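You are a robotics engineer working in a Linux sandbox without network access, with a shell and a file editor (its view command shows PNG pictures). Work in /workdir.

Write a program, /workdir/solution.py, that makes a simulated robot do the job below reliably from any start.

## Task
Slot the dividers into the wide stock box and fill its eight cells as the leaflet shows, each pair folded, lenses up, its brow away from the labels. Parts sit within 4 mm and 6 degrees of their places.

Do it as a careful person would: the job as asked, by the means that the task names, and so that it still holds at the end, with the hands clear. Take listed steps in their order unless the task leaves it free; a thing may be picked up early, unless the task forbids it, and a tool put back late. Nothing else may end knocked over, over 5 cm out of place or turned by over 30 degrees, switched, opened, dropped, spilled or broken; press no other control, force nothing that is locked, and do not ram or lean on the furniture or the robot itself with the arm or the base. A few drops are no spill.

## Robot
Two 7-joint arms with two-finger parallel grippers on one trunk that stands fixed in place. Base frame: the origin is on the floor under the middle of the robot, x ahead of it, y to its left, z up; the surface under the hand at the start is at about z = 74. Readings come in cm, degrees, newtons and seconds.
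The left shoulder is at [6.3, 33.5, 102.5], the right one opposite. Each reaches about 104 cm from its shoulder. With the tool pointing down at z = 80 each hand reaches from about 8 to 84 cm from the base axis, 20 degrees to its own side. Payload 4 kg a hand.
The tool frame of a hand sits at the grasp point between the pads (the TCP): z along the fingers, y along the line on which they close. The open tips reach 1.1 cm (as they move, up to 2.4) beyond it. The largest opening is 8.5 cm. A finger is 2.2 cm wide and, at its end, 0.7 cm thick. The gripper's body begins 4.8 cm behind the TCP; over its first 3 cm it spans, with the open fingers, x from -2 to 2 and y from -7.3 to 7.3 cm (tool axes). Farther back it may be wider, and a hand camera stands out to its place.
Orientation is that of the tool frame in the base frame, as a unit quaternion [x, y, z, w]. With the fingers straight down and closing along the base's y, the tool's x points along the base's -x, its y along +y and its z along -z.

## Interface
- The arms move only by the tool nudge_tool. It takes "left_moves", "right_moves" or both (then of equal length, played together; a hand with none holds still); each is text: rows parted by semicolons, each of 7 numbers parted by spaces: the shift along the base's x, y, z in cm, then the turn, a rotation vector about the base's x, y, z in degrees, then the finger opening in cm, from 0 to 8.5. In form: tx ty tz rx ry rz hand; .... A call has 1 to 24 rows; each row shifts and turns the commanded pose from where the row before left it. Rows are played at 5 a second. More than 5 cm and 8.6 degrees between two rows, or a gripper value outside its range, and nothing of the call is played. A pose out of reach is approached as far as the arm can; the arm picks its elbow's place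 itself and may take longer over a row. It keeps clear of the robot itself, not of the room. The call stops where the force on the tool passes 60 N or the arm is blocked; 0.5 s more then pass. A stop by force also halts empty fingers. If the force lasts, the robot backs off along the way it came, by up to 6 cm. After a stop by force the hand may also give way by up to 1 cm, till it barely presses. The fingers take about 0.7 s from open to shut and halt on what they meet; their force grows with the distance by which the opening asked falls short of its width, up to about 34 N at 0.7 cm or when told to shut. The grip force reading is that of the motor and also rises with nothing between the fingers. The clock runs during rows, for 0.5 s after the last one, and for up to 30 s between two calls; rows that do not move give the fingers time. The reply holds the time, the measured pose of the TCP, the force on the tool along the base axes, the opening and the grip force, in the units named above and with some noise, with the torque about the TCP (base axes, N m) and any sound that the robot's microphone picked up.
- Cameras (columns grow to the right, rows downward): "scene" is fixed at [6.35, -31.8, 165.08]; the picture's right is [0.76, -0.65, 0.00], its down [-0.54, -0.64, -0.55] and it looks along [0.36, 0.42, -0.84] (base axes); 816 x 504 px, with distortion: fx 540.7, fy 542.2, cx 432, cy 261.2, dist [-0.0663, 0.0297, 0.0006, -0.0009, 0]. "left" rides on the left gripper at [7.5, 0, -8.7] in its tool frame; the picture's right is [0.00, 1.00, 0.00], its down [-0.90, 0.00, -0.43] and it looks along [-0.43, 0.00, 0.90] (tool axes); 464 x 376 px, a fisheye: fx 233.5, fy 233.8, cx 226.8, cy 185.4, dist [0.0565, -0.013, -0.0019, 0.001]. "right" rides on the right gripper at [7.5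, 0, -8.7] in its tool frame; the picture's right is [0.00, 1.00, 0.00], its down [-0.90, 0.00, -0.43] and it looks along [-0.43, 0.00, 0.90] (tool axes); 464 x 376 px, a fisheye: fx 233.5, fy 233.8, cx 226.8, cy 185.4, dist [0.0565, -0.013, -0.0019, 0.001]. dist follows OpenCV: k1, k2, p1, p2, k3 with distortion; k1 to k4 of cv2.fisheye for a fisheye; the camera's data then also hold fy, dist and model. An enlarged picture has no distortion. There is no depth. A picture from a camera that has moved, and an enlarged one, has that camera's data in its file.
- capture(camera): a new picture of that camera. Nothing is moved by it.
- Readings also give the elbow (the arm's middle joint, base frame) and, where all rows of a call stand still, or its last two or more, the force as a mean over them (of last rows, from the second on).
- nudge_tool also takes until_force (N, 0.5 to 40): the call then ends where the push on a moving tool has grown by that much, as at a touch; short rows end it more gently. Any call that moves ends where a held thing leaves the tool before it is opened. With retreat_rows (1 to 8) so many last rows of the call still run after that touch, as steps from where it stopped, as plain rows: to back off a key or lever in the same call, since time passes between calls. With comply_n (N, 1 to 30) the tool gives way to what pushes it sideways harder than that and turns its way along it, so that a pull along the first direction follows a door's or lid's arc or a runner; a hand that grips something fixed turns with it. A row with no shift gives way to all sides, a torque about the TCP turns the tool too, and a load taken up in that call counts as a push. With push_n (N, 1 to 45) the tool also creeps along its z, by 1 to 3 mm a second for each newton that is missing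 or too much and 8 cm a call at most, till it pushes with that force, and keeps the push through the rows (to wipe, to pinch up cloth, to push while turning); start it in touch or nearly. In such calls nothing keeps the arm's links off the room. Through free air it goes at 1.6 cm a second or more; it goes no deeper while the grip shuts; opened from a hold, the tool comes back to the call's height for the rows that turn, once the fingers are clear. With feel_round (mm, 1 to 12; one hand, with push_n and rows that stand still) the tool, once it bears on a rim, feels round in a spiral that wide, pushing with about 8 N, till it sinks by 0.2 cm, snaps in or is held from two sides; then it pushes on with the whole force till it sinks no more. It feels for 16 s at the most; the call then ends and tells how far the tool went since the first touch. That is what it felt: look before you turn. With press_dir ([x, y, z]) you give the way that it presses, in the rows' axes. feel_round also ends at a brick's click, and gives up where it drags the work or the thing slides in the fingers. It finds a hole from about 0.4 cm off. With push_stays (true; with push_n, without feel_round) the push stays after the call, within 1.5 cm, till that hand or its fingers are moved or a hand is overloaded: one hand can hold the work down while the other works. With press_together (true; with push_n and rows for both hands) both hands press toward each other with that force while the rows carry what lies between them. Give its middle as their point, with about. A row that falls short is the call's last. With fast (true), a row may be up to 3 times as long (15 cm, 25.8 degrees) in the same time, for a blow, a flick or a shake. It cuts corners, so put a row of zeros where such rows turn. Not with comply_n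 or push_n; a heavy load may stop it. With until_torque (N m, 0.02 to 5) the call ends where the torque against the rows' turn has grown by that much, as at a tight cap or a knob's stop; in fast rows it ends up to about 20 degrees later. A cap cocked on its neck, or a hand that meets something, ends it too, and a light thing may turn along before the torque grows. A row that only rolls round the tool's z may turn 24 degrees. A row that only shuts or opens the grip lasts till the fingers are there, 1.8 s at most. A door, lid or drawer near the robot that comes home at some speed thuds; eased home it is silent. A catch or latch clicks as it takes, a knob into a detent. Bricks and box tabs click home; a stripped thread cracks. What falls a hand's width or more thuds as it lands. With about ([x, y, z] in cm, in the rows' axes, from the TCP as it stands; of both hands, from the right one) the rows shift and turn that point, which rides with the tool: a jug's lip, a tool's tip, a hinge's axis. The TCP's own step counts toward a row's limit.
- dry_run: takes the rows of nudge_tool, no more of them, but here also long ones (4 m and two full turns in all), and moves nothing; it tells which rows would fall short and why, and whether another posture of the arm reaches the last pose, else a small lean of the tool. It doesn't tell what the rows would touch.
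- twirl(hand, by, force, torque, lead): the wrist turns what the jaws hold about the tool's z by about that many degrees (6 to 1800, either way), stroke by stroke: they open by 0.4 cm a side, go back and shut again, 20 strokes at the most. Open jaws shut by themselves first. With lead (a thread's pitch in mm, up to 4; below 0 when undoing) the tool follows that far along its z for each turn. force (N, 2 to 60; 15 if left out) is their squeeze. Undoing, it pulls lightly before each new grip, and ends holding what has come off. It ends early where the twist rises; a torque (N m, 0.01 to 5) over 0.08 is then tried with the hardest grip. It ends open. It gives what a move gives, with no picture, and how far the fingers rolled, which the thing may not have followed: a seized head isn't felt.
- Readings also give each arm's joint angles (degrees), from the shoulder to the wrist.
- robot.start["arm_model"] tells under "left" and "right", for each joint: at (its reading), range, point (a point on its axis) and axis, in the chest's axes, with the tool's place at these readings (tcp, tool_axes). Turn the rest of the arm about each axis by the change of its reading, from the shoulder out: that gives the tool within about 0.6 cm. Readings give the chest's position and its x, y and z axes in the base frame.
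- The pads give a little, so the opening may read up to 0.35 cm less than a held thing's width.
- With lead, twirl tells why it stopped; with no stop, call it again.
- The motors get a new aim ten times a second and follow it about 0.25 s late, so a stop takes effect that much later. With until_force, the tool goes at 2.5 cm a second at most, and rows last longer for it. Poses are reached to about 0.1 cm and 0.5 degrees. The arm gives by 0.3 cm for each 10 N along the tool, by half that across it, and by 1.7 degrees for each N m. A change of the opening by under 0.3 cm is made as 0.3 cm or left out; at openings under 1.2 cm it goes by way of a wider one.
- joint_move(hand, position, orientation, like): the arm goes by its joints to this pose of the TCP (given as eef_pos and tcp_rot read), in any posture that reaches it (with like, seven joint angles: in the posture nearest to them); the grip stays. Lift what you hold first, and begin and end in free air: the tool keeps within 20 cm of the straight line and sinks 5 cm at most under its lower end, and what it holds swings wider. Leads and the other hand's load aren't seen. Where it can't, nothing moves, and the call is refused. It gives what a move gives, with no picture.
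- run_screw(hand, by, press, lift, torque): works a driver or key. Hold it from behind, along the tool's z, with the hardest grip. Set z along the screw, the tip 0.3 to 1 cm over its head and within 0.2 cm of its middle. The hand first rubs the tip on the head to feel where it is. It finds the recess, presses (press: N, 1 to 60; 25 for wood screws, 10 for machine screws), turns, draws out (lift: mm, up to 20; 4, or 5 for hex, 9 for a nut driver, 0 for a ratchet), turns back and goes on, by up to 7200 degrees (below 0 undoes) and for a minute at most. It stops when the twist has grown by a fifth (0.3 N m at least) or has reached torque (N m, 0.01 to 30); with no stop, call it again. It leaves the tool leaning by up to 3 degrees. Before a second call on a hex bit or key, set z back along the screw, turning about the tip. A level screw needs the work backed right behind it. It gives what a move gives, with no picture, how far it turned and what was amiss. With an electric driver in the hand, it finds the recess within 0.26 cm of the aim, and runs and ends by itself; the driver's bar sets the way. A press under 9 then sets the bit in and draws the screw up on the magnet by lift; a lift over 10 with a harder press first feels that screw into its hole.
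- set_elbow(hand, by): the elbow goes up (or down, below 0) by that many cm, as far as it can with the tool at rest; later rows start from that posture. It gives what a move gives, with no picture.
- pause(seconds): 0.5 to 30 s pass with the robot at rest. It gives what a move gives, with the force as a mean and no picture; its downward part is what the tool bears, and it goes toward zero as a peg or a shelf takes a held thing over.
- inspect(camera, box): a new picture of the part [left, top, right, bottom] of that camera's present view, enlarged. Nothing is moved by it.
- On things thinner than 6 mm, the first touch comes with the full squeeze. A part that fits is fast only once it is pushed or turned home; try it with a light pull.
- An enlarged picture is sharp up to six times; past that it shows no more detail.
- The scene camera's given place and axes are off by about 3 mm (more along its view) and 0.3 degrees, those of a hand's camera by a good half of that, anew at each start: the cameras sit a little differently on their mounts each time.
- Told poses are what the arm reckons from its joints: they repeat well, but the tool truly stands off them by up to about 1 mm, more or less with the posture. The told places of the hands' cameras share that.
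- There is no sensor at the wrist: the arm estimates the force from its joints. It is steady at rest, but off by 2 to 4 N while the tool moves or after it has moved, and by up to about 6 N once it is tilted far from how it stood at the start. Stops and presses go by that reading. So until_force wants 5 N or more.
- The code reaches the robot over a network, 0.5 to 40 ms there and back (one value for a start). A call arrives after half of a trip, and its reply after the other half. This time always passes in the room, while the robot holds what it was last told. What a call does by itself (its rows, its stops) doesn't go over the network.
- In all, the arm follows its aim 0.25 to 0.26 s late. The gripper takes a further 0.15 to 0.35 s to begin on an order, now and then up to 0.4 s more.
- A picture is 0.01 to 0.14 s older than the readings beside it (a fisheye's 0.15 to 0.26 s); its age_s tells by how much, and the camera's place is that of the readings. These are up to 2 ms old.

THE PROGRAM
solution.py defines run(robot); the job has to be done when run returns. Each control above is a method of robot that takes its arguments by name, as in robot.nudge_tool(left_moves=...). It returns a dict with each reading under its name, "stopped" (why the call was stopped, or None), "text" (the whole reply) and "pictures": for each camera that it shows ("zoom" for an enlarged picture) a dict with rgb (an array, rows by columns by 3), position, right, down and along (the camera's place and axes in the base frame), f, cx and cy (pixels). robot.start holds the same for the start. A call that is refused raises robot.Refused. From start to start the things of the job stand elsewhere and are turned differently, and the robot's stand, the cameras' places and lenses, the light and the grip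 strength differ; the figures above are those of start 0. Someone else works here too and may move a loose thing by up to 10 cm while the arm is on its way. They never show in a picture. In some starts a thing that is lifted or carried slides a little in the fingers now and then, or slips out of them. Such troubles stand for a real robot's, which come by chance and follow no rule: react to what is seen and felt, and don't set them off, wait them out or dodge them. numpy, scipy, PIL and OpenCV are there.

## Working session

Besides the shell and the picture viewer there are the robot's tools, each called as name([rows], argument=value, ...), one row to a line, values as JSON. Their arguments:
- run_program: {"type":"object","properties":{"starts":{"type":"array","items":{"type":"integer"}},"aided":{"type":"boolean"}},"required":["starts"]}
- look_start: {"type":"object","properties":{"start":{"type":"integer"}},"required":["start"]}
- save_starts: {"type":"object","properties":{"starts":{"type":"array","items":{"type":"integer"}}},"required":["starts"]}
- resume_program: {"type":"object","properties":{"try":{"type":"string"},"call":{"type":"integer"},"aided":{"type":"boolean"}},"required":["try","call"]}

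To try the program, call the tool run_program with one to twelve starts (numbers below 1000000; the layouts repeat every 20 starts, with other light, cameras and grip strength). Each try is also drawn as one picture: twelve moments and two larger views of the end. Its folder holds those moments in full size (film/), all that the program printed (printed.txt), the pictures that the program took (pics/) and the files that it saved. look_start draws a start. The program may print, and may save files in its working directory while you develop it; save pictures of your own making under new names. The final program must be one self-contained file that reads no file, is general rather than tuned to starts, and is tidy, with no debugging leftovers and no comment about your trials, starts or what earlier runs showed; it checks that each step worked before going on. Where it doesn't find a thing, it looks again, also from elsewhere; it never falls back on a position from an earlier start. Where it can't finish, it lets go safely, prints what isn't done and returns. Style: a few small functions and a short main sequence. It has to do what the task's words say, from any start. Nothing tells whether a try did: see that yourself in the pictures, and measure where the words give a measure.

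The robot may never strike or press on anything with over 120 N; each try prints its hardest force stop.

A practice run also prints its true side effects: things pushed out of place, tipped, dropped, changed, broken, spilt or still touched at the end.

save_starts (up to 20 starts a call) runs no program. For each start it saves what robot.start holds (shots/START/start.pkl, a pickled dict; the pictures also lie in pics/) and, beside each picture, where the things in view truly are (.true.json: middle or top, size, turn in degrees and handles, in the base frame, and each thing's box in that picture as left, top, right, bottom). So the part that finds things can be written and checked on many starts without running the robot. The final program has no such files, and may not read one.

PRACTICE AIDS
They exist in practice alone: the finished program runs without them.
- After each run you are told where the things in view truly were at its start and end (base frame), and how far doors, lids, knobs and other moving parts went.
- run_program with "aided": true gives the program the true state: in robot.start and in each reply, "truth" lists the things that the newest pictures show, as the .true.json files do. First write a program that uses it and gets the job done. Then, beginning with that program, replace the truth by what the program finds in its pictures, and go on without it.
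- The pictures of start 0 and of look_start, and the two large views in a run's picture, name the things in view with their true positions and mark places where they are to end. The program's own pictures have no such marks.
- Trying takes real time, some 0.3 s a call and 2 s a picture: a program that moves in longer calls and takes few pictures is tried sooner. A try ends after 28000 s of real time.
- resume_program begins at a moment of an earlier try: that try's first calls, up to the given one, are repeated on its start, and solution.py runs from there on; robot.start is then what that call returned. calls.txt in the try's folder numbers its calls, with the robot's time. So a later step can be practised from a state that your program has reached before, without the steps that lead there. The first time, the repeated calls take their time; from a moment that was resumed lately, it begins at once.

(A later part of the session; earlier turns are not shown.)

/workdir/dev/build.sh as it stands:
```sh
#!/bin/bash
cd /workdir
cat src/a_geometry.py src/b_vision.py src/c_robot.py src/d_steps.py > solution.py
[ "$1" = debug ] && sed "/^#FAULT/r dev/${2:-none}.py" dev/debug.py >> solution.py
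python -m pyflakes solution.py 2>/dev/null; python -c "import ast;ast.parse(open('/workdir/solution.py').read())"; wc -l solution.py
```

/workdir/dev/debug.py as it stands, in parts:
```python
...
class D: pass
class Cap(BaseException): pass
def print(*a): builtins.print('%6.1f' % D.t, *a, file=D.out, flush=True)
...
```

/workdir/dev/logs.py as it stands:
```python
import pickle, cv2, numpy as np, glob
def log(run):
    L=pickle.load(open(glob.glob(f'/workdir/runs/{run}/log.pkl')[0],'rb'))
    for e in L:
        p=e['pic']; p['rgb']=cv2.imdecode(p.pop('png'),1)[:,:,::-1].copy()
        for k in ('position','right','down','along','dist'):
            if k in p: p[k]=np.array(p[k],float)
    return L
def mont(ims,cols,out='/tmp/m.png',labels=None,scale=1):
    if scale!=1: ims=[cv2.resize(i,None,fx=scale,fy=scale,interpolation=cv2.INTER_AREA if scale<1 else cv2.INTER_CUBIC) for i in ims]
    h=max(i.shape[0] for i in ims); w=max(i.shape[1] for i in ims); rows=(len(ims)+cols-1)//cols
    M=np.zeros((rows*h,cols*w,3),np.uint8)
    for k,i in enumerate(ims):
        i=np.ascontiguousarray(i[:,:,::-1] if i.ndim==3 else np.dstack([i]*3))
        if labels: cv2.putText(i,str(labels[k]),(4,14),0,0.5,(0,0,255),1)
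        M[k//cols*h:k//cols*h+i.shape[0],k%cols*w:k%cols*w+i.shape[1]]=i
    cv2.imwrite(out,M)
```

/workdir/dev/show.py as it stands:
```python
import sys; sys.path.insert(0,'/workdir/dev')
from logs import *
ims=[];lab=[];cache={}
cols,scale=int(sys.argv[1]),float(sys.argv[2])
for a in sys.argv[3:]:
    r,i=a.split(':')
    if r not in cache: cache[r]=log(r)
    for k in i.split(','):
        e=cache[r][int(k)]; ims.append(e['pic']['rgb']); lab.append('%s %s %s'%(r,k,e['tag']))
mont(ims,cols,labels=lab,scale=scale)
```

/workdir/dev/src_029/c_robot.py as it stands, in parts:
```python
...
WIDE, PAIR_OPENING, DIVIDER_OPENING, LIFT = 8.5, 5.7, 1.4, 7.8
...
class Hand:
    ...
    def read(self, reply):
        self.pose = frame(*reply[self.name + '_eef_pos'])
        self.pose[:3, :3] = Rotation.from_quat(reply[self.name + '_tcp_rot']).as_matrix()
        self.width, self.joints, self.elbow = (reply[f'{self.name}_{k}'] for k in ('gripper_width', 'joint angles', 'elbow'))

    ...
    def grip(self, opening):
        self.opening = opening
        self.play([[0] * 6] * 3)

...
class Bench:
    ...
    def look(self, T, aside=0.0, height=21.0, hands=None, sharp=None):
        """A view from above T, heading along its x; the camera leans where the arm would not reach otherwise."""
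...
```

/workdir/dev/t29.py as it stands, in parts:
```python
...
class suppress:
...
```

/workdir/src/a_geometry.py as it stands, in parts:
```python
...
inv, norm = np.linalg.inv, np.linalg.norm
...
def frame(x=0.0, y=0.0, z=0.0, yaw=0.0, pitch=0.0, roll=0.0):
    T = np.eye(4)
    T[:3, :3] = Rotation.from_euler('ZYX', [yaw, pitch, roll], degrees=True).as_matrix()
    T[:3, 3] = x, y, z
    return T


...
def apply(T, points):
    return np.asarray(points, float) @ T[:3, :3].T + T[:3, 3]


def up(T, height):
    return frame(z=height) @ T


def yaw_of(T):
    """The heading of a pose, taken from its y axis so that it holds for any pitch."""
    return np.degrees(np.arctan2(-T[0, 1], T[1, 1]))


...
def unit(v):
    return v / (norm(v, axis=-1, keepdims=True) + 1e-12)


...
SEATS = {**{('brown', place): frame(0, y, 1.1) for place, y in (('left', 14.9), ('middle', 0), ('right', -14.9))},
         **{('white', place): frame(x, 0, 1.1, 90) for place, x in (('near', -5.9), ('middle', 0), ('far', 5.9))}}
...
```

```bash
cd /workdir; cat > /tmp/a.py <<'E'
exec(open('/workdir/dev/com.py').read())
for r in ('033_start140','033_start143'):
  L=log(r)
  for i,e in enumerate(L[:34]):
    if e['t']>70: print(r,i,e['t'],e['tag'],[(t['centre'],t['yaw'],t['tilt'],t['foot_top_z']) for t in e['truth'] if 'brown' in t['name'] and t['centre'][1]>-15])
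E
python /tmp/a.py | cut -c1-200; grep -H "left the tool" runs/0[123]*/out.txt | cut -c1-130 | awk '{print $1,$2,$6,$7,$8,$9,$16,$17}'
```

```text
033_start140 18 80.0 recover [([46.1, 14.7, 77.1], 0.0, 90, [75.3, 78.8])]
033_start140 19 82.9 locate_divider [([46.1, 14.7, 77.1], 0.0, 90, [75.3, 78.8])]
033_start140 20 84.7 locate_divider [([46.1, 14.7, 77.1], 0.0, 90, [75.3, 78.8])]
033_start140 21 86.2 locate_divider [([46.1, 14.7, 77.1], 0.0, 90, [75.3, 78.8])]
033_start140 22 88.0 locate_divider [([46.1, 14.7, 77.1], 0.0, 90, [75.3, 78.8])]
033_start140 23 89.6 locate_divider [([46.1, 14.7, 77.1], 0.0, 90, [75.3, 78.8])]
033_start140 24 91.4 locate_divider [([46.1, 14.7, 77.1], 0.0, 90, [75.3, 78.8])]
033_start140 25 94.2 recover [([46.1, 14.7, 77.1], 0.0, 90, [75.3, 78.8])]
033_start140 26 97.0 locate_divider [([46.1, 14.7, 77.1], 0.0, 90, [75.3, 78.8])]
033_start140 27 98.8 locate_divider [([46.1, 14.7, 77.1], 0.0, 90, [75.3, 78.8])]
033_start140 28 109.3 insert_divider [([46.1, 14.7, 77.1], 0.0, 90, [75.3, 78.8]), ([45.5, 28.9, 84.8], 0.0, 0, [82.7, 86.9])]
033_start140 29 129.4 locate_divider [([45.9, 15.0, 77.1], 0.0, 90, [75.3, 78.8]), ([45.4, 28.8, 77.4], 0.0, 0, [75.3, 79.5])]
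033_start140 30 131.6 locate_divider [([45.9, 15.0, 77.1], 0.0, 90, [75.3, 78.8]), ([45.4, 28.8, 77.4], 0.0, 0, [75.3, 79.5])]
033_start140 31 135.8 locate_divider [([45.9, 15.0, 77.1], 0.0, 90, [75.3, 78.8]), ([45.4, 28.8, 77.4], 0.0, 0, [75.3, 79.5])]
033_start140 32 137.7 locate_divider [([45.9, 15.0, 77.1], 0.0, 90, [75.3, 78.8]), ([45.4, 28.8, 77.4], 0.0, 0, [75.3, 79.5])]
033_start140 33 147.3 insert_divider [([45.9, 15.0, 77.1], 0.0, 90, [75.3, 78.8]), ([45.4, 28.8, 77.4], 0.0, 0, [75.3, 79.5]), ([45.3, 14.1, 84.8], 1.0, 0, [82.7, 87.0])]
033_start143 18 80.2 recover [([36.1, 0.5, 77.1], 0.0, 90, [75.3, 78.8])]
033_start143 19 83.2 locate_divider [([36.1, 0.5, 77.1], 0.0, 90, [75.3, 78.8])]
033_start143 20 85.1 locate_divider [([36.1, 0.5, 77.1], 0.0, 90, [75.3, 78.8])]
033_start143 21 86.8 locate_divider [([36.1, 0.5, 77.1], 0.0, 90, [75.3, 78.8])]
033_start143 22 88.6 locate_divider [([36.1, 0.5, 77.1], 0.0, 90, [75.3, 78.8])]
033_start143 23 90.4 locate_divider [([36.1, 0.5, 77.1], 0.0, 90, [75.3, 78.8])]
033_start143 24 92.3 locate_divider [([36.1, 0.5, 77.1], 0.0, 90, [75.3, 78.8])]
033_start143 25 95.4 recover [([36.1, 0.5, 77.1], 0.0, 90, [75.3, 78.8])]
033_start143 26 98.6 locate_divider [([36.1, 0.5, 77.1], 0.0, 90, [75.3, 78.8])]
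033_start143 27 100.4 locate_divider [([36.1, 0.5, 77.1], 0.0, 90, [75.3, 78.8])]
033_start143 28 110.7 insert_divider [([36.1, 0.5, 77.1], 0.0, 90, [75.3, 78.8]), ([35.3, 13.6, 84.8], 1.0, 1, [82.6, 87.0])]
033_start143 29 126.0 locate_divider [([35.9, 0.5, 77.1], 0.0, 90, [75.3, 78.8]), ([35.2, 13.6, 77.4], 0.0, 0, [75.3, 79.5])]
033_start143 30 127.7 locate_divider [([35.9, 0.5, 77.1], 0.0, 90, [75.3, 78.8]), ([35.2, 13.6, 77.4], 0.0, 0, [75.3, 79.5])]
033_start143 31 131.9 locate_divider [([35.9, 0.5, 77.1], 0.0, 90, [75.3, 78.8]), ([35.2, 13.6, 77.4], 0.0, 0, [75.3, 79.5])]
033_start143 32 133.9 locate_divider [([35.9, 0.5, 77.1], 0.0, 90, [75.3, 78.8]), ([35.2, 13.6, 77.4], 0.0, 0, [75.3, 79.5])]
033_start143 33 143.9 insert_divider [([35.9, 0.5, 77.1], 0.0, 90, [75.3, 78.8]), ([35.2, 13.6, 77.4], 0.0, 0, [75.3, 79.5]), ([35.2, -1.3, 84.4], 0.0, 1, [82.2, 86.6])]
runs/013_start10/out.txt: !!STOP 84.47] [44.29664566 28.43698939 84.4562952 -1.2] J
runs/013_start10/out.txt: SLID -6.21] yaw 11.0 ([44.8, w 3.76
runs/013_start10/out.txt: SLID -6.21] yaw 11.0 ([44.8, w 3.76
runs/013_start11/out.txt: !!STOP -24.73 86.13] [ 51.37883429 -1.6, -0.6]
runs/013_start11/out.txt: SLID -6.09] ([57.9, -24.8, 77.0], F [1.5,
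runs/013_start11/out.txt: SLID -6.09] ([57.9, -24.8, 77.0], F [1.5,
runs/013_start2/out.txt: !!STOP 86.26] [53.2 6.07883429 86.31822198] J [26,
runs/013_start2/out.txt: SLID -0.05 -6.24] ([53.2, 3.9, 0.00 F
runs/013_start2/out.txt: SLID -0.05 -6.24] ([53.2, 3.9, 0.00 F
runs/014_start11/out.txt: 198.8 left [54.81, 16.9, 87.24] stopped in
runs/016_start20/out.txt: 327.7 left [52.74, 43.25, 81.71] row 3
runs/016_start21/out.txt: 524.9 left [42.98, 27.39, 79.23] row 3
runs/016_start21/out.txt:1644.9 stop [51.89, 8.26, 80.06] F 3 (left
runs/016_start24/out.txt: 375.1 right [49.65, -26.79, 79.22] row 3
runs/016_start24/out.txt: 541.0 right [55.29, -27.52, 85.66] row 24
runs/016_start24/out.txt:1505.2 stop [71.29, 34.88, 77.37] F 3 (left
runs/016_start24/out.txt:2007.4 stop [76.85, 31.83, 82.3] F 3 (left
runs/016_start31/out.txt: 300.3 left [64.39, 44.05, 82.19] row 2
runs/016_start31/out.txt: 391.2 left [55.73, -8.17, 79.89] row 3
runs/016_start31/out.txt: 707.8 right [44.35, 24.13, 79.78] row 5
runs/016_start31/out.txt: 768.2 right [71.93, -9.99, 78.58] row 1
runs/016_start31/out.txt: 787.0 right [77.78, -13.89, 78.67] row 1
runs/016_start31/out.txt: 988.1 right [57.74, -14.95, 84.48] row 9
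runs/017_start37/out.txt: 69.2 right [47.79, -39.7, 87.21] row 5
runs/019_start77/out.txt: 444.8 left [72.06, 34.63, 82.17] row 3
runs/019_start77/out.txt: 492.6 left [71.65, 36.09, 79.64] row 3
runs/019_start77/out.txt: 533.4 left [73.15, 34.0, 82.45] row 3
runs/021_start62/out.txt: 124.4 right [37.79, -41.68, 87.27] row 5
runs/022_start92/out.txt: 173.4 left [55.03, 6.5, 87.17] row 5
runs/027_start116/out.txt: 209.5 left [73.15, 6.55, 87.02] row 5
runs/027_start116/out.txt: 227.3 left [73.65, 6.74, 86.99] row 5
runs/028_start100/out.txt: 107.3 right [47.9, -28.12, 87.25] row 5
runs/028_start108/out.txt: 213.1 left [63.21, 11.6, 87.08] row 5
runs/028_start110/out.txt: 173.8 right [47.88, -46.69, 87.26] row 5
runs/029_start121/out.txt: 76.5 right [52.55, -39.74, 86.66] row 4
runs/029_start131/out.txt: 159.4 right [57.49, -31.69, 87.15] row 5
runs/033_start140/out.txt: 76.0 right [45.28, 22.31, 86.87] row 13
runs/033_start140/out.txt: 274.9 right [47.97, -31.73, 87.34] row 5
runs/033_start143/out.txt: 75.6 right [35.47, 8.16, 87.22] row 13
runs/033_start143/out.txt: 274.2 right [38.08, -46.73, 87.32] row 5
runs/033_start159/out.txt: 675.6 right [39.85, -17.63, 85.49] row 4
runs/033_start159/out.txt: 776.6 left [38.65, -10.64, 82.65] row 3
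```

```bash
cd /workdir; python dev/show.py 3 1.3 033_start140:18,25,28 033_start143:18,25,28; grep -v "stop call\|confirm\|range\|set_elbow\|held\|plan" runs/033_start159/out.txt | sed -n '1,400p' | cut -c1-150 | grep -n "FAULT\|dropped\|glasses:\|box\ \[\|support" | sed -n 1,60p
```

```text
1:  22.3 box [50.71 8.70 78.31] 0.1 
13: 129.7   divider at [0.10 0.04 1.20] yaw 0.0 pitch 0.0 from rough [0.00 -0.04 -0.02] err [-0.30 0.12 -0.07] true top 79.5 tilt 0 box [0.20 -0.06 -0.03
22: 168.2   divider at [15.52 0.41 0.70] yaw 89.8 pitch -0.0 from rough [0.69 0.01 -0.08] err [-0.08 0.09 0.23] true top 79.1 tilt 0 box [0.06 -0.02 -0.2
23: 194.4   divider at [-5.98 -0.14 1.00] yaw 90.4 pitch 0.7 from rough [0.00 -0.03 -0.17] err [0.20 0.04 0.16] true top 79.5 tilt 0 box [0.12 0.01 -0.06
27: 198.7   divider at [18.49 0.24 0.70] yaw 90.4 pitch -0.0 from rough [-0.03 0.29 0.08] err [-0.05 0.01 0.06] true top 79.1 tilt 0 box [0.12 0.01 -0.06
29: 225.0   divider at [-0.04 -0.16 1.30] yaw 90.0 pitch -0.0 from rough [-0.00 -0.00 0.06] err [0.18 -0.01 -0.06] true top 79.5 tilt 0 box [0.02 -0.02 -
34: 259.2   divider at [5.89 0.19 1.17] yaw -89.6 pitch 0.5 from rough [0.00 0.04 -0.05] err [0.10 0.05 0.04] true top 79.5 tilt 0 box [-0.04 0.04 -0.11 
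38: 274.5   FAULT shift
45: 319.6   FAULT shift
47: 330.7   located score 0.90 to cell [-0.18 -0.21 0.16 -0.62 -0.07 -0.86] err [-0.18 0.07 0.12 -0.10] tilt 4/5 box [-0.08 0.06 -0.02 -0.24]
50: 348.2   FAULT shift
51: 350.3     box support 0.62 set_pair_down 67
53: 369.0     box support 0.65 set_pair_down 72
58: 394.4   FAULT shift
65: 447.9   FAULT shift
69: 476.0   FAULT none
73: 504.0   FAULT drop
74: 509.1   dropped at 1.0 [-4.25 -4.33 6.52]
75: 509.1 yellow reading glasses: the hand was stopped on its way
78: 530.6 yellow reading glasses: the fingers did not come down beside its lens
81: 580.5 yellow reading glasses: it has moved
92: 628.3 yellow reading glasses: it did not go down
97: 634.5     box support 0.26 recover 142
98: 636.3     box support 0.28 recover 143
99: 638.5     box support 0.20 recover 144
100: 640.5     box support 0.22 recover 145
102: 675.6 yellow reading glasses: the right hand was stopped on its way
103: 685.0     box support 0.53 recover 154
111: 710.9     box support 0.46 set_pair_down 160
112: 710.9 yellow reading glasses: the box is not where it was
114: 735.4     box support 0.64 recover 161
116: 749.5 yellow reading glasses: it has moved
117: 751.7     box support 0.57 recover 166
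120: 765.7   FAULT none
133: 784.3 red reading glasses: it did not go down
136: 816.7 red reading glasses: the fingers did not come down beside its lens
138: 839.2 red reading glasses: the fingers did not close on it
148: 900.4 red reading glasses: it is not to be seen
150: 938.2 red reading glasses: it is not to be seen
153: 977.5 red reading glasses: it has moved
155: 985.2 red reading glasses: it has moved
158:1036.9 yellow reading glasses: it is not to be seen
160:1090.4 yellow reading glasses: it is not to be seen
162:1153.4 yellow reading glasses: it is not to be seen
164:1208.9 yellow reading glasses: it is not to be seen
166:1264.1 yellow reading glasses: it is not to be seen
168:1325.1 yellow reading glasses: it is not to be seen
170:1381.6 yellow reading glasses: it is not to be seen
174:1429.6 red reading glasses: it has moved
176:1437.4 red reading glasses: it has moved
178:1445.0 red reading glasses: it has moved
180:1452.5 red reading glasses: it has moved
182:1503.0 red reading glasses: it is not to be seen
184:1558.0 red reading glasses: it is not to be seen
186:1609.2 red reading glasses: it is not to be seen
196:1672.3     box support 0.69 set_pair_down 562
209:1794.9 yellow reading glasses: it is not to be seengrep: warning: stray \ before white space
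```

View /tmp/m.png

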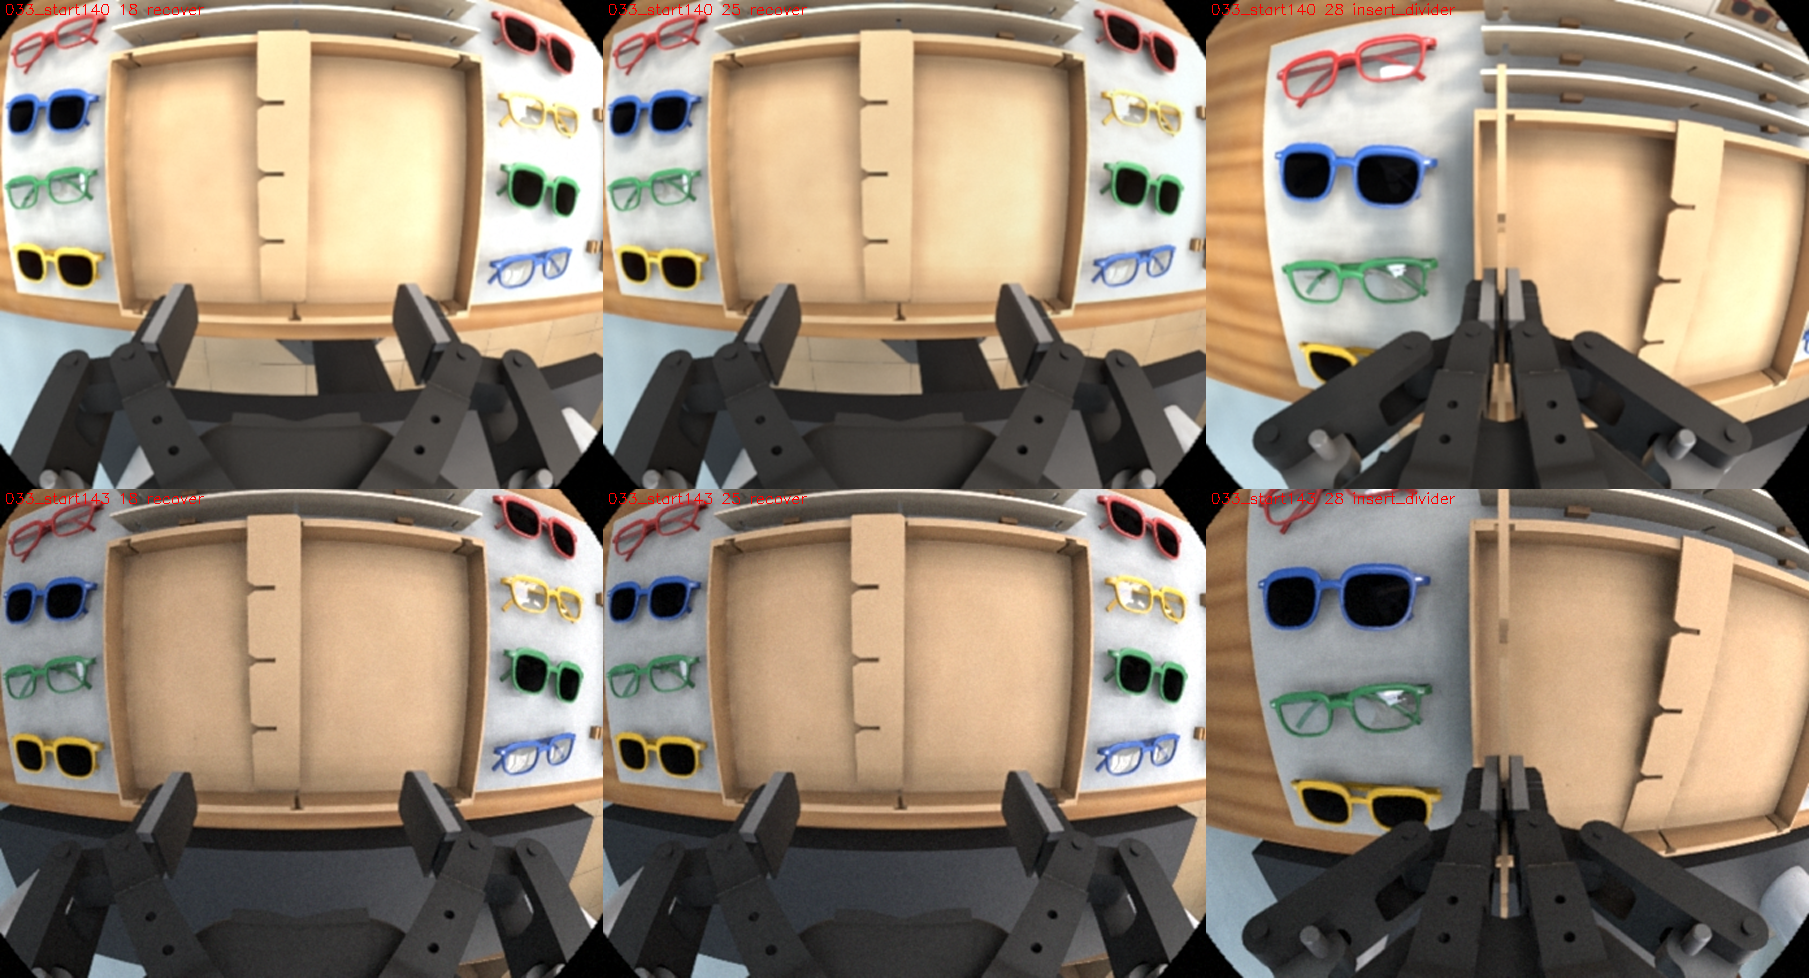

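```bash
cd /workdir; cat > dev/fault_fall.py <<'E'
D.rng = np.random.default_rng(); D.drops = 0
def _drop(bench, kind, place, facing, grasp, lo, hi):
    hand = bench.hand
    rows = hand.rows(hand.pose, up(bench.box @ SEATS[kind, place] @ facing @ grasp, LIFT - 0.4), 4.0)
    n = len(rows); k = int(D.rng.uniform(lo, hi) * n) - 2; rows = rows + [[0] * 6] * 4
    text = '; '.join(' '.join(f'{v:.4f}' for v in (*row, 0 if i < k else 1.5)) for i, row in enumerate(rows[:max(k, 0) + 4]))
    hand.read(hand.robot.nudge_tool(**{hand.name + '_moves': text})); hand.grip(1.5); hand.source = None
    print('  DROP row', k, 'of', n)
    return hand.pose @ inv(grasp)
def _shoot(bench, kind, stop, start):
    before = D.before
    T = frame(*stop[:2, 3], bench.box[2, 3] - 1, yaw_of(bench.box))
    back = unit(start[:2, 3] - stop[:2, 3])
    pts = lambda T: apply(T, [(x, y, 0) for x in (-12, 0, 12) for y in (-12, 0, 12)])
    def shot(tag, T, aside=0):
        with suppress(Failed):
            bench.look(T, aside, 24, sharp=pts(T)); D.log[-1].update(tag=tag, drop=D.drops, kind=kind, stop=stop, start=start)
    for d in (0, 12): shot('path', frame(*back * d) @ T)
    lying = [t for t in D.truth if t['name'] == kind + ' divider' and t['tilt'] > 20 and all(norm(np.subtract(t['centre'], b)) > 1.5 for b in before)]
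    print('  LYING', lying)
    if lying:
        t = lying[0]; before.append(t['centre'])
        T = frame(*t['centre'], t['yaw'] if kind == 'brown' else t['yaw'] % 180 - 90)
        shot('over', T)
        shot('aside', T @ frame(*((0, 9) if kind == 'brown' else (-9, 0))))
        shot('aside', T @ frame(*((0, -9) if kind == 'brown' else (9, 0))))
    D.drops += 1
D.before = []; D.white = D.rng.uniform() < 0.45
_ins = insert_divider
def insert_divider(bench, kind, place, facing, grasp):
    if kind == 'brown' and D.white: return _ins(bench, kind, place, facing, grasp)
    start = bench.hand.pose @ inv(grasp)
    lo, hi = ((0.55, 1.25), (0.1, 0.5))[D.drops] if kind == 'brown' else ((0.7, 1.3), (0.2, 0.7))[D.drops]
    _shoot(bench, kind, _drop(bench, kind, place, facing, grasp, lo, hi), start)
    if D.drops == 2: raise Cap()
    raise D.Next()
D.Next = type('Next', (Exception,), {})
_slot = slot_divider
def slot_divider(bench, kind, place):
    while True:
        with suppress(D.Next): return _slot(bench, kind, place)
E
dev/build.sh debug fault_fall
```

```text
1255 solution.py
```

run_program(starts=[160,161,162,163,164,165,166,167,168,169,170,172], aided=true)

```text
start 160: the program ran to its end; ended at 233 s after 196 calls; force stops 0; side effects: none; picture: runs/034_start160/film.png
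truly, at the start (base frame, cm): brown divider middle [48.0, -24.7, 77.0], turned 0.0 degrees; white divider middle [60.1, 13.7, 77.0], turned -90.0 degrees; brown divider middle [48.0, -28.2, 77.0], turned 0.0 degrees; white divider middle [63.2, 13.7, 77.0], turned -90.0 degrees; brown divider middle [48.0, -31.7, 77.0], turned 0.0 degrees; white divider middle [66.3, 13.7, 77.0], turned -90.0 degrees; red sunglasses middle [62.3, -13.1, 76.2], turned -94.0 degrees; yellow sunglasses middle [37.4, 40.5, 76.2], turned -94.0 degrees; green sunglasses middle [45.7, -13.1, 76.2], turned -96.0 degrees; blue sunglasses middle [54.0, 40.5, 76.2], turned -96.0 degrees; red reading glasses middle [62.4, 40.5, 76.2], turned -85.0 degrees; yellow reading glasses middle [54.1, -13.1, 76.2], turned -88.0 degrees; green reading glasses middle [45.8, 40.5, 76.2], turned -88.0 degrees; blue reading glasses middle [37.5, -13.1, 76.2], turned -85.0 degrees; right temple arm middle [37.9, -12.5, 75.7], turned to 87.6 degrees (shut 88.0, open 0.0); right temple arm middle [54.6, -12.5, 75.7], turned to 87.6 degrees (shut 88.0, open 0.0)
truly, at the end (base frame, cm): brown divider middle [44.9, 28.5, 77.4], turned 0.0 degrees; white divider middle [46.9, 13.7, 79.4], turned -90.0 degrees; brown divider middle [44.9, 13.6, 77.4], turned 0.0 degrees; white divider middle [50.8, 13.6, 77.4], turned -90.0 degrees; brown divider middle [44.9, -1.3, 77.4], turned 0.0 degrees; white divider middle [66.3, 13.7, 77.0], turned -90.0 degrees; red sunglasses middle [62.3, -13.1, 76.2], turned -94.0 degrees; yellow sunglasses middle [37.4, 40.5, 76.2], turned -94.0 degrees; green sunglasses middle [45.7, -13.1, 76.2], turned -96.0 degrees; blue sunglasses middle [54.0, 40.5, 76.2], turned -96.0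 degrees; red reading glasses middle [62.4, 40.5, 76.2], turned -85.0 degrees; yellow reading glasses middle [54.1, -13.1, 76.2], turned -88.0 degrees; green reading glasses middle [45.8, 40.5, 76.2], turned -88.0 degrees; blue reading glasses middle [37.5, -13.1, 76.2], turned -85.0 degrees; wide stock box middle [44.9, 13.6, 76.6], turned -90.0 degrees; stock box board middle [50.0, 8.5, 75.0], turned -90.0 degrees
truly, parts that move: right temple arm turns from 88 (shut) to 0 (open) degrees: 87.6 at the start, 87.6 to 87.6 on the way, 87.6 at the end; right temple arm turns from 88 (shut) to 0 (open) degrees: 87.6 at the start, 87.6 to 87.6 on the way, 87.6 at the end; right temple arm turns from 88 (shut) to 0 (open) degrees: 87.6 at the start, 87.6 to 87.6 on the way, 87.6 at the end; left temple arm turns from 85 (shut) to 0 (open) degrees: 85 at the start, 85 to 85 on the way, 85 at the end; right temple arm turns from 88 (shut) to 0 (open) degrees: 87.6 at the start, 87.6 to 87.6 on the way, 87.6 at the end; right temple arm turns from 88 (shut) to 0 (open) degrees: 87.6 at the start, 87.6 to 87.6 on the way, 87.6 at the end; right temple arm turns from 88 (shut) to 0 (open) degrees: 87.6 at the start, 87.6 to 87.6 on the way, 87.6 at the end; right temple arm turns from 88 (shut) to 0 (open) degrees: 87.6 at the start, 87.6 to 87.6 on the way, 87.6 at the end

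start 161: the program ran to its end; ended at 210 s after 187 calls; force stops 0; side effects: none; picture: runs/034_start161/film.png
truly, at the start (base frame, cm): brown divider middle [53.0, -39.7, 77.0], turned 0.0 degrees; white divider middle [65.1, -1.3, 77.0], turned -90.0 degrees; brown divider middle [53.0, -43.2, 77.0], turned 0.0 degrees; white divider middle [68.2, -1.3, 77.0], turned -90.0 degrees; brown divider middle [53.0, -46.7, 77.0], turned 0.0 degrees; white divider middle [71.3, -1.3, 77.0], turned -90.0 degrees; red sunglasses middle [67.3, -28.1, 76.2], turned -94.0 degrees; yellow sunglasses middle [42.4, 25.5, 76.2], turned -94.0 degrees; green sunglasses middle [50.7, -28.1, 76.2], turned -96.0 degrees; blue sunglasses middle [59.0, 25.5, 76.2], turned -96.0 degrees; red reading glasses middle [73.7, 29.6, 75.4], turned 81.0 degrees; yellow reading glasses middle [59.1, -28.1, 76.2], turned -88.0 degrees; green reading glasses middle [50.8, 25.5, 76.2], turned -88.0 degrees; blue reading glasses middle [42.5, -28.1, 76.2], turned -85.0 degrees; right temple arm middle [51.3, 26.1, 75.7], turned to 87.6 degrees (shut 88.0, open 0.0); left temple arm middle [51.3, 25.1, 75.1], turned to 85.0 degrees (shut 85.0, open 0.0)
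truly, at the end (base frame, cm): brown divider middle [49.8, 13.4, 77.4], turned 0.0 degrees; white divider middle [44.0, -1.6, 77.4], turned -90.0 degrees; brown divider middle [49.9, -1.5, 77.4], turned 0.0 degrees; white divider middle [52.7, -1.5, 79.4], turned -90.0 degrees; brown divider middle [50.0, -16.4, 77.4], turned 0.0 degrees; white divider middle [71.3, -1.3, 77.0], turned -90.0 degrees; red sunglasses middle [67.3, -28.1, 76.2], turned -94.0 degrees; yellow sunglasses middle [42.4, 25.5, 76.2], turned -94.0 degrees; green sunglasses middle [50.7, -28.1, 76.2], turned -96.0 degrees; blue sunglasses middle [59.0, 25.5, 76.2], turned -96.0 degrees; red reading glasses middle [73.7, 29.7, 75.4], turned 81.0 degrees; yellow reading glasses middle [59.1, -28.1, 76.2], turned -88.0 degrees; green reading glasses middle [50.8, 25.5, 76.2], turned -88.0 degrees; blue reading glasses middle [42.5, -28.1, 76.2], turned -85.0 degrees; wide stock box middle [49.9, -1.5, 76.6], turned -90.0 degrees; stock box board middle [55.0, -6.5, 75.0], turned -90.0 degrees
truly, parts that move: right temple arm turns from 88 (shut) to 0 (open) degrees: 87.6 at the start, 87.6 to 87.6 on the way, 87.6 at the end; left temple arm turns from 85 (shut) to 0 (open) degrees: 85 at the start, 85 to 85 on the way, 85 at the end; right temple arm turns from 88 (shut) to 0 (open) degrees: 87.6 at the start, 87.6 to 87.6 on the way, 87.6 at the end; right temple arm turns from 88 (shut) to 0 (open) degrees: 87.6 at the start, 87.6 to 87.6 on the way, 87.6 at the end; right temple arm turns from 88 (shut) to 0 (open) degrees: 87.6 at the start, 87.6 to 87.6 on the way, 87.6 at the end; right temple arm turns from 88 (shut) to 0 (open) degrees: 87.6 at the start, 87.6 to 87.6 on the way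, 87.6 at the end; right temple arm turns from 88 (shut) to 0 (open) degrees: 87.7 at the start, 87.7 to 87.7 on the way, 87.7 at the end; left temple arm turns from 85 (shut) to 0 (open) degrees: 85 at the start, 85 to 85 on the way, 85 at the end

start 162: the program ran to its end; ended at 385 s after 307 calls; force stops 0; side effects: none; picture: runs/034_start162/film.png
truly, at the start (base frame, cm): brown divider middle [38.0, -34.7, 77.0], turned 0.0 degrees; white divider middle [50.1, 3.7, 77.0], turned -90.0 degrees; brown divider middle [38.0, -38.2, 77.0], turned 0.0 degrees; white divider middle [53.2, 3.7, 77.0], turned -90.0 degrees; brown divider middle [38.0, -41.7, 77.0], turned 0.0 degrees; white divider middle [56.3, 3.7, 77.0], turned -90.0 degrees; red sunglasses middle [52.3, -23.1, 76.2], turned -94.0 degrees; yellow sunglasses middle [27.4, 30.5, 76.2], turned -94.0 degrees; green sunglasses middle [35.7, -23.1, 76.2], turned -96.0 degrees; blue sunglasses middle [44.0, 30.5, 76.2], turned -96.0 degrees; red reading glasses middle [52.4, 30.5, 76.2], turned -85.0 degrees; yellow reading glasses middle [44.1, -23.1, 76.2], turned -88.0 degrees; green reading glasses middle [35.8, 30.5, 76.2], turned -88.0 degrees; blue reading glasses middle [27.5, -23.1, 76.2], turned -85.0 degrees; right temple arm middle [44.9, 31.0, 75.7], turned to 87.6 degrees (shut 88.0, open 0.0); right temple arm middle [52.8, 31.1, 75.7], turned to 87.6 degrees (shut 88.0, open 0.0)
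truly, at the end (base frame, cm): brown divider middle [35.9, 7.7, 77.1], turned -1.0 degrees; white divider middle [50.1, 3.7, 77.0], turned -90.0 degrees; brown divider middle [35.2, 18.5, 77.4], turned 0.0 degrees; white divider middle [53.2, 3.7, 77.0], turned -90.0 degrees; brown divider middle [35.2, 3.6, 77.4], turned 0.0 degrees; white divider middle [56.3, 3.7, 77.0], turned -90.0 degrees; red sunglasses middle [52.3, -23.1, 76.2], turned -94.0 degrees; yellow sunglasses middle [27.4, 30.5, 76.2], turned -94.0 degrees; green sunglasses middle [35.7, -23.1, 76.2], turned -96.0 degrees; blue sunglasses middle [44.0, 30.5, 76.2], turned -96.0 degrees; red reading glasses middle [52.4, 30.5, 76.2], turned -85.0 degrees; yellow reading glasses middle [44.1, -23.1, 76.2], turned -88.0 degrees; green reading glasses middle [35.8, 30.5, 76.2], turned -88.0 degrees; blue reading glasses middle [27.5, -23.1, 76.2], turned -85.0 degrees; right temple arm middle [36.3, 31.1, 75.7], turned to 87.6 degrees (shut 88.0, open 0.0); right temple arm middle [44.9, 31.0, 75.7], turned to 87.6 degrees (shut 88.0, open 0.0)
truly, parts that move: right temple arm turns from 88 (shut) to 0 (open) degrees: 87.6 at the start, 87.6 to 87.6 on the way, 87.6 at the end; right temple arm turns from 88 (shut) to 0 (open) degrees: 87.6 at the start, 87.6 to 87.6 on the way, 87.6 at the end; right temple arm turns from 88 (shut) to 0 (open) degrees: 87.6 at the start, 87.6 to 87.6 on the way, 87.6 at the end; right temple arm turns from 88 (shut) to 0 (open) degrees: 87.6 at the start, 87.6 to 87.6 on the way, 87.6 at the end; right temple arm turns from 88 (shut) to 0 (open) degrees: 87.6 at the start, 87.6 to 87.6 on the way, 87.6 at the end; left temple arm turns from 85 (shut) to 0 (open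) degrees: 85 at the start, 85 to 85 on the way, 85 at the end; right temple arm turns from 88 (shut) to 0 (open) degrees: 87.6 at the start, 87.6 to 87.6 on the way, 87.6 at the end; left temple arm turns from 85 (shut) to 0 (open) degrees: 85 at the start, 85 to 85 on the way, 85 at the end

start 163: the program ran to its end; ended at 287 s after 243 calls; force stops 0; side effects: none; picture: runs/034_start163/film.png
truly, at the start (base frame, cm): brown divider middle [38.0, -39.7, 77.0], turned 0.0 degrees; white divider middle [50.1, -1.3, 77.0], turned -90.0 degrees; brown divider middle [38.0, -43.2, 77.0], turned 0.0 degrees; white divider middle [53.2, -1.3, 77.0], turned -90.0 degrees; brown divider middle [38.0, -46.7, 77.0], turned 0.0 degrees; white divider middle [56.3, -1.3, 77.0], turned -90.0 degrees; red sunglasses middle [52.3, -28.1, 76.2], turned -94.0 degrees; yellow sunglasses middle [27.4, 25.5, 76.2], turned -94.0 degrees; green sunglasses middle [35.7, -28.1, 76.2], turned -96.0 degrees; blue sunglasses middle [44.0, 25.5, 76.2], turned -96.0 degrees; red reading glasses middle [52.4, 25.5, 76.2], turned -85.0 degrees; yellow reading glasses middle [44.1, -28.1, 76.2], turned -88.0 degrees; green reading glasses middle [35.8, 25.5, 76.2], turned -88.0 degrees; blue reading glasses middle [27.5, -28.1, 76.2], turned -85.0 degrees; right temple arm middle [52.8, 26.1, 75.7], turned to 87.6 degrees (shut 88.0, open 0.0); left temple arm middle [52.9, 25.1, 75.1], turned to 85.0 degrees (shut 85.0, open 0.0)
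truly, at the end (base frame, cm): brown divider middle [35.1, 13.3, 77.4], turned -2.0 degrees; white divider middle [39.5, -1.7, 79.4], turned -90.0 degrees; brown divider middle [34.7, -1.6, 77.4], turned -2.0 degrees; white divider middle [47.6, -1.7, 77.0], turned -90.0 degrees; brown divider middle [34.3, -16.5, 77.4], turned -2.0 degrees; white divider middle [56.3, -1.3, 77.0], turned -90.0 degrees; red sunglasses middle [52.3, -28.1, 76.2], turned -94.0 degrees; yellow sunglasses middle [27.4, 25.5, 76.2], turned -94.0 degrees; green sunglasses middle [35.7, -28.1, 76.2], turned -96.0 degrees; blue sunglasses middle [44.0, 25.5, 76.2], turned -96.0 degrees; red reading glasses middle [52.3, 25.5, 76.2], turned -85.0 degrees; yellow reading glasses middle [44.1, -28.1, 76.2], turned -88.0 degrees; green reading glasses middle [35.7, 25.5, 76.2], turned -88.0 degrees; blue reading glasses middle [27.5, -28.1, 76.2], turned -85.0 degrees; stock box board middle [40.0, -6.5, 75.0], turned -90.0 degrees; wide stock box middle [34.7, -1.6, 76.6], turned -92.0 degrees
truly, parts that move: right temple arm turns from 88 (shut) to 0 (open) degrees: 87.6 at the start, 87.6 to 87.6 on the way, 87.6 at the end; left temple arm turns from 85 (shut) to 0 (open) degrees: 85 at the start, 85 to 85 on the way, 85 at the end; right temple arm turns from 88 (shut) to 0 (open) degrees: 87.6 at the start, 87.6 to 87.6 on the way, 87.6 at the end; right temple arm turns from 88 (shut) to 0 (open) degrees: 87.6 at the start, 87.6 to 87.6 on the way, 87.6 at the end; right temple arm turns from 88 (shut) to 0 (open) degrees: 87.6 at the start, 87.6 to 87.6 on the way, 87.6 at the end; left temple arm turns from 85 (shut) to 0 (open) degrees: 85 at the start, 85 to 85 on the way, 85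 at the end; left temple arm turns from 85 (shut) to 0 (open) degrees: 85 at the start, 85 to 85 on the way, 85 at the end; right temple arm turns from 88 (shut) to 0 (open) degrees: 87.6 at the start, 87.6 to 87.6 on the way, 87.6 at the end

start 164: the program ran to its end; ended at 104 s after 119 calls; force stops 0; side effects: none; picture: runs/034_start164/film.png
truly, at the start (base frame, cm): brown divider middle [54.9, -39.4, 77.0], turned 12.0 degrees; white divider middle [58.8, 0.7, 77.0], turned -78.0 degrees; brown divider middle [55.7, -42.8, 77.0], turned 12.0 degrees; white divider middle [61.8, 1.3, 77.0], turned -78.0 degrees; brown divider middle [56.4, -46.2, 77.0], turned 12.0 degrees; white divider middle [64.8, 2.0, 77.0], turned -78.0 degrees; red sunglasses middle [66.5, -25.1, 76.2], turned -82.0 degrees; yellow sunglasses middle [31.0, 22.2, 76.2], turned -82.0 degrees; green sunglasses middle [50.3, -28.5, 76.2], turned -84.0 degrees; blue sunglasses middle [47.2, 25.6, 76.2], turned -84.0 degrees; red reading glasses middle [69.5, 32.3, 75.3], turned -138.0 degrees; yellow reading glasses middle [58.4, -26.8, 76.2], turned -76.0 degrees; green reading glasses middle [39.2, 23.9, 76.2], turned -76.0 degrees; blue reading glasses middle [42.2, -30.2, 76.2], turned -73.0 degrees; right temple arm middle [42.5, -29.6, 75.7], turned to 87.6 degrees (shut 88.0, open 0.0); left temple arm middle [42.8, -30.5, 75.1], turned to 85.0 degrees (shut 85.0, open 0.0)
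truly, at the end (base frame, cm): brown divider middle [41.3, 12.2, 77.4], turned 12.0 degrees; white divider middle [58.8, 0.7, 77.0], turned -78.0 degrees; brown divider middle [53.6, -32.8, 76.7], turned 13.0 degrees; white divider middle [61.8, 1.3, 77.0], turned -78.0 degrees; brown divider middle [56.4, -46.2, 77.0], turned 12.0 degrees; white divider middle [64.8, 2.0, 77.0], turned -78.0 degrees; red sunglasses middle [66.5, -25.1, 76.2], turned -82.0 degrees; yellow sunglasses middle [31.0, 22.2, 76.2], turned -82.0 degrees; green sunglasses middle [50.3, -28.5, 76.2], turned -84.0 degrees; blue sunglasses middle [47.2, 25.6, 76.2], turned -84.0 degrees; red reading glasses middle [69.5, 32.3, 75.3], turned -138.0 degrees; yellow reading glasses middle [58.4, -26.8, 76.2], turned -76.0 degrees; green reading glasses middle [39.2, 23.9, 76.2], turned -76.0 degrees; blue reading glasses middle [42.2, -30.2, 76.2], turned -73.0 degrees; left temple arm middle [51.1, -28.9, 75.1], turned to 85.0 degrees (shut 85.0, open 0.0); right temple arm middle [51.0, -27.9, 75.7], turned to 87.6 degrees (shut 88.0, open 0.0)
truly, parts that move: right temple arm turns from 88 (shut) to 0 (open) degrees: 87.6 at the start, 87.6 to 87.7 on the way, 87.6 at the end; left temple arm turns from 85 (shut) to 0 (open) degrees: 85 at the start, 85 to 85 on the way, 85 at the end; right temple arm turns from 88 (shut) to 0 (open) degrees: 87.6 at the start, 87.6 to 87.6 on the way, 87.6 at the end; right temple arm turns from 88 (shut) to 0 (open) degrees: 87.6 at the start, 87.6 to 87.6 on the way, 87.6 at the end; left temple arm turns from 85 (shut) to 0 (open) degrees: 85 at the start, 85 to 85 on the way, 85 at the end; left temple arm turns from 85 (shut) to 0 (open) degrees: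 85 at the start, 85 to 85 on the way, 85 at the end; right temple arm turns from 88 (shut) to 0 (open) degrees: 87.7 at the start, 87.7 to 87.7 on the way, 87.7 at the end; right temple arm turns from 88 (shut) to 0 (open) degrees: 87.6 at the start, 87.6 to 87.6 on the way, 87.6 at the end

start 165: the program ran to its end; ended at 103 s after 117 calls; force stops 0; side effects: none; picture: runs/034_start165/film.png
truly, at the start (base frame, cm): brown divider middle [53.0, -44.7, 77.0], turned 0.0 degrees; white divider middle [65.1, -6.3, 77.0], turned -90.0 degrees; brown divider middle [53.0, -48.2, 77.0], turned 0.0 degrees; white divider middle [68.2, -6.3, 77.0], turned -90.0 degrees; brown divider middle [53.0, -51.7, 77.0], turned 0.0 degrees; white divider middle [71.3, -6.3, 77.0], turned -90.0 degrees; red sunglasses middle [67.3, -33.1, 76.2], turned -94.0 degrees; yellow sunglasses middle [42.4, 20.5, 76.2], turned -94.0 degrees; green sunglasses middle [50.7, -33.1, 76.2], turned -96.0 degrees; blue sunglasses middle [59.0, 20.5, 76.2], turned -96.0 degrees; red reading glasses middle [67.4, 20.5, 76.2], turned -85.0 degrees; yellow reading glasses middle [59.1, -33.1, 76.2], turned -88.0 degrees; green reading glasses middle [50.8, 20.5, 76.2], turned -88.0 degrees; blue reading glasses middle [42.5, -33.1, 76.2], turned -85.0 degrees; right temple arm middle [51.3, 21.1, 75.7], turned to 87.6 degrees (shut 88.0, open 0.0); left temple arm middle [51.3, 20.1, 75.1], turned to 85.0 degrees (shut 85.0, open 0.0)
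truly, at the end (base frame, cm): brown divider middle [50.1, 9.9, 78.9], turned 0.0 degrees; white divider middle [65.1, -6.3, 77.0], turned -90.0 degrees; brown divider middle [52.4, -31.4, 77.3], turned -1.0 degrees; white divider middle [68.2, -6.3, 77.0], turned -90.0 degrees; brown divider middle [53.0, -51.7, 77.0], turned 0.0 degrees; white divider middle [71.3, -6.3, 77.0], turned -90.0 degrees; red sunglasses middle [67.3, -33.1, 76.2], turned -94.0 degrees; yellow sunglasses middle [42.4, 20.5, 76.2], turned -94.0 degrees; green sunglasses middle [50.7, -33.1, 76.2], turned -96.0 degrees; blue sunglasses middle [59.0, 20.5, 76.2], turned -96.0 degrees; red reading glasses middle [67.4, 20.5, 76.2], turned -85.0 degrees; yellow reading glasses middle [59.1, -33.1, 76.2], turned -88.0 degrees; green reading glasses middle [50.8, 20.5, 76.2], turned -88.0 degrees; blue reading glasses middle [42.5, -33.1, 76.2], turned -85.0 degrees; right temple arm middle [42.9, -32.5, 75.7], turned to 87.6 degrees (shut 88.0, open 0.0); left temple arm middle [43.0, -33.5, 75.1], turned to 85.0 degrees (shut 85.0, open 0.0)
truly, parts that move: right temple arm turns from 88 (shut) to 0 (open) degrees: 87.6 at the start, 87.6 to 87.6 on the way, 87.6 at the end; left temple arm turns from 85 (shut) to 0 (open) degrees: 85 at the start, 85 to 85 on the way, 85 at the end; right temple arm turns from 88 (shut) to 0 (open) degrees: 87.6 at the start, 87.6 to 87.6 on the way, 87.6 at the end; right temple arm turns from 88 (shut) to 0 (open) degrees: 87.6 at the start, 87.6 to 87.6 on the way, 87.6 at the end; right temple arm turns from 88 (shut) to 0 (open) degrees: 87.6 at the start, 87.6 to 87.6 on the way, 87.6 at the end; right temple arm turns from 88 (shut) to 0 (open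) degrees: 87.6 at the start, 87.6 to 87.6 on the way, 87.6 at the end; left temple arm turns from 85 (shut) to 0 (open) degrees: 85 at the start, 85 to 85 on the way, 85 at the end; left temple arm turns from 85 (shut) to 0 (open) degrees: 85 at the start, 85 to 85 on the way, 85 at the end

start 166: the program ran to its end; ended at 216 s after 210 calls; force stops 0; side effects: none; picture: runs/034_start166/film.png
truly, at the start (base frame, cm): brown divider middle [48.0, -34.7, 77.0], turned 0.0 degrees; white divider middle [60.1, 3.7, 77.0], turned -90.0 degrees; brown divider middle [48.0, -38.2, 77.0], turned 0.0 degrees; white divider middle [63.2, 3.7, 77.0], turned -90.0 degrees; brown divider middle [48.0, -41.7, 77.0], turned 0.0 degrees; white divider middle [66.3, 3.7, 77.0], turned -90.0 degrees; red sunglasses middle [62.3, -23.1, 76.2], turned -94.0 degrees; yellow sunglasses middle [37.4, 30.5, 76.2], turned -94.0 degrees; green sunglasses middle [45.7, -23.1, 76.2], turned -96.0 degrees; blue sunglasses middle [54.0, 30.5, 76.2], turned -96.0 degrees; red reading glasses middle [62.4, 30.5, 76.2], turned -85.0 degrees; yellow reading glasses middle [54.1, -23.1, 76.2], turned -88.0 degrees; green reading glasses middle [45.8, 30.5, 76.2], turned -88.0 degrees; blue reading glasses middle [37.5, -23.1, 76.2], turned -85.0 degrees; right temple arm middle [54.6, -22.5, 75.7], turned to 87.6 degrees (shut 88.0, open 0.0); left temple arm middle [54.6, -23.5, 75.1], turned to 85.0 degrees (shut 85.0, open 0.0)
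truly, at the end (base frame, cm): brown divider middle [45.0, 18.6, 77.4], turned 0.0 degrees; white divider middle [46.7, 3.7, 79.4], turned -90.0 degrees; brown divider middle [44.9, 3.7, 77.4], turned 0.0 degrees; white divider middle [58.7, 3.9, 77.4], turned -90.0 degrees; brown divider middle [44.8, -11.2, 77.4], turned 0.0 degrees; white divider middle [66.3, 3.7, 77.0], turned -90.0 degrees; red sunglasses middle [62.3, -23.1, 76.2], turned -94.0 degrees; yellow sunglasses middle [37.4, 30.5, 76.2], turned -94.0 degrees; green sunglasses middle [45.7, -23.1, 76.2], turned -96.0 degrees; blue sunglasses middle [54.0, 30.5, 76.2], turned -96.0 degrees; red reading glasses middle [62.4, 30.5, 76.2], turned -85.0 degrees; yellow reading glasses middle [54.1, -23.1, 76.2], turned -88.0 degrees; green reading glasses middle [45.8, 30.5, 76.2], turned -88.0 degrees; blue reading glasses middle [37.5, -23.1, 76.2], turned -85.0 degrees; stock box board middle [50.0, -1.5, 75.0], turned -90.0 degrees; wide stock box middle [44.9, 3.7, 76.6], turned -90.0 degrees
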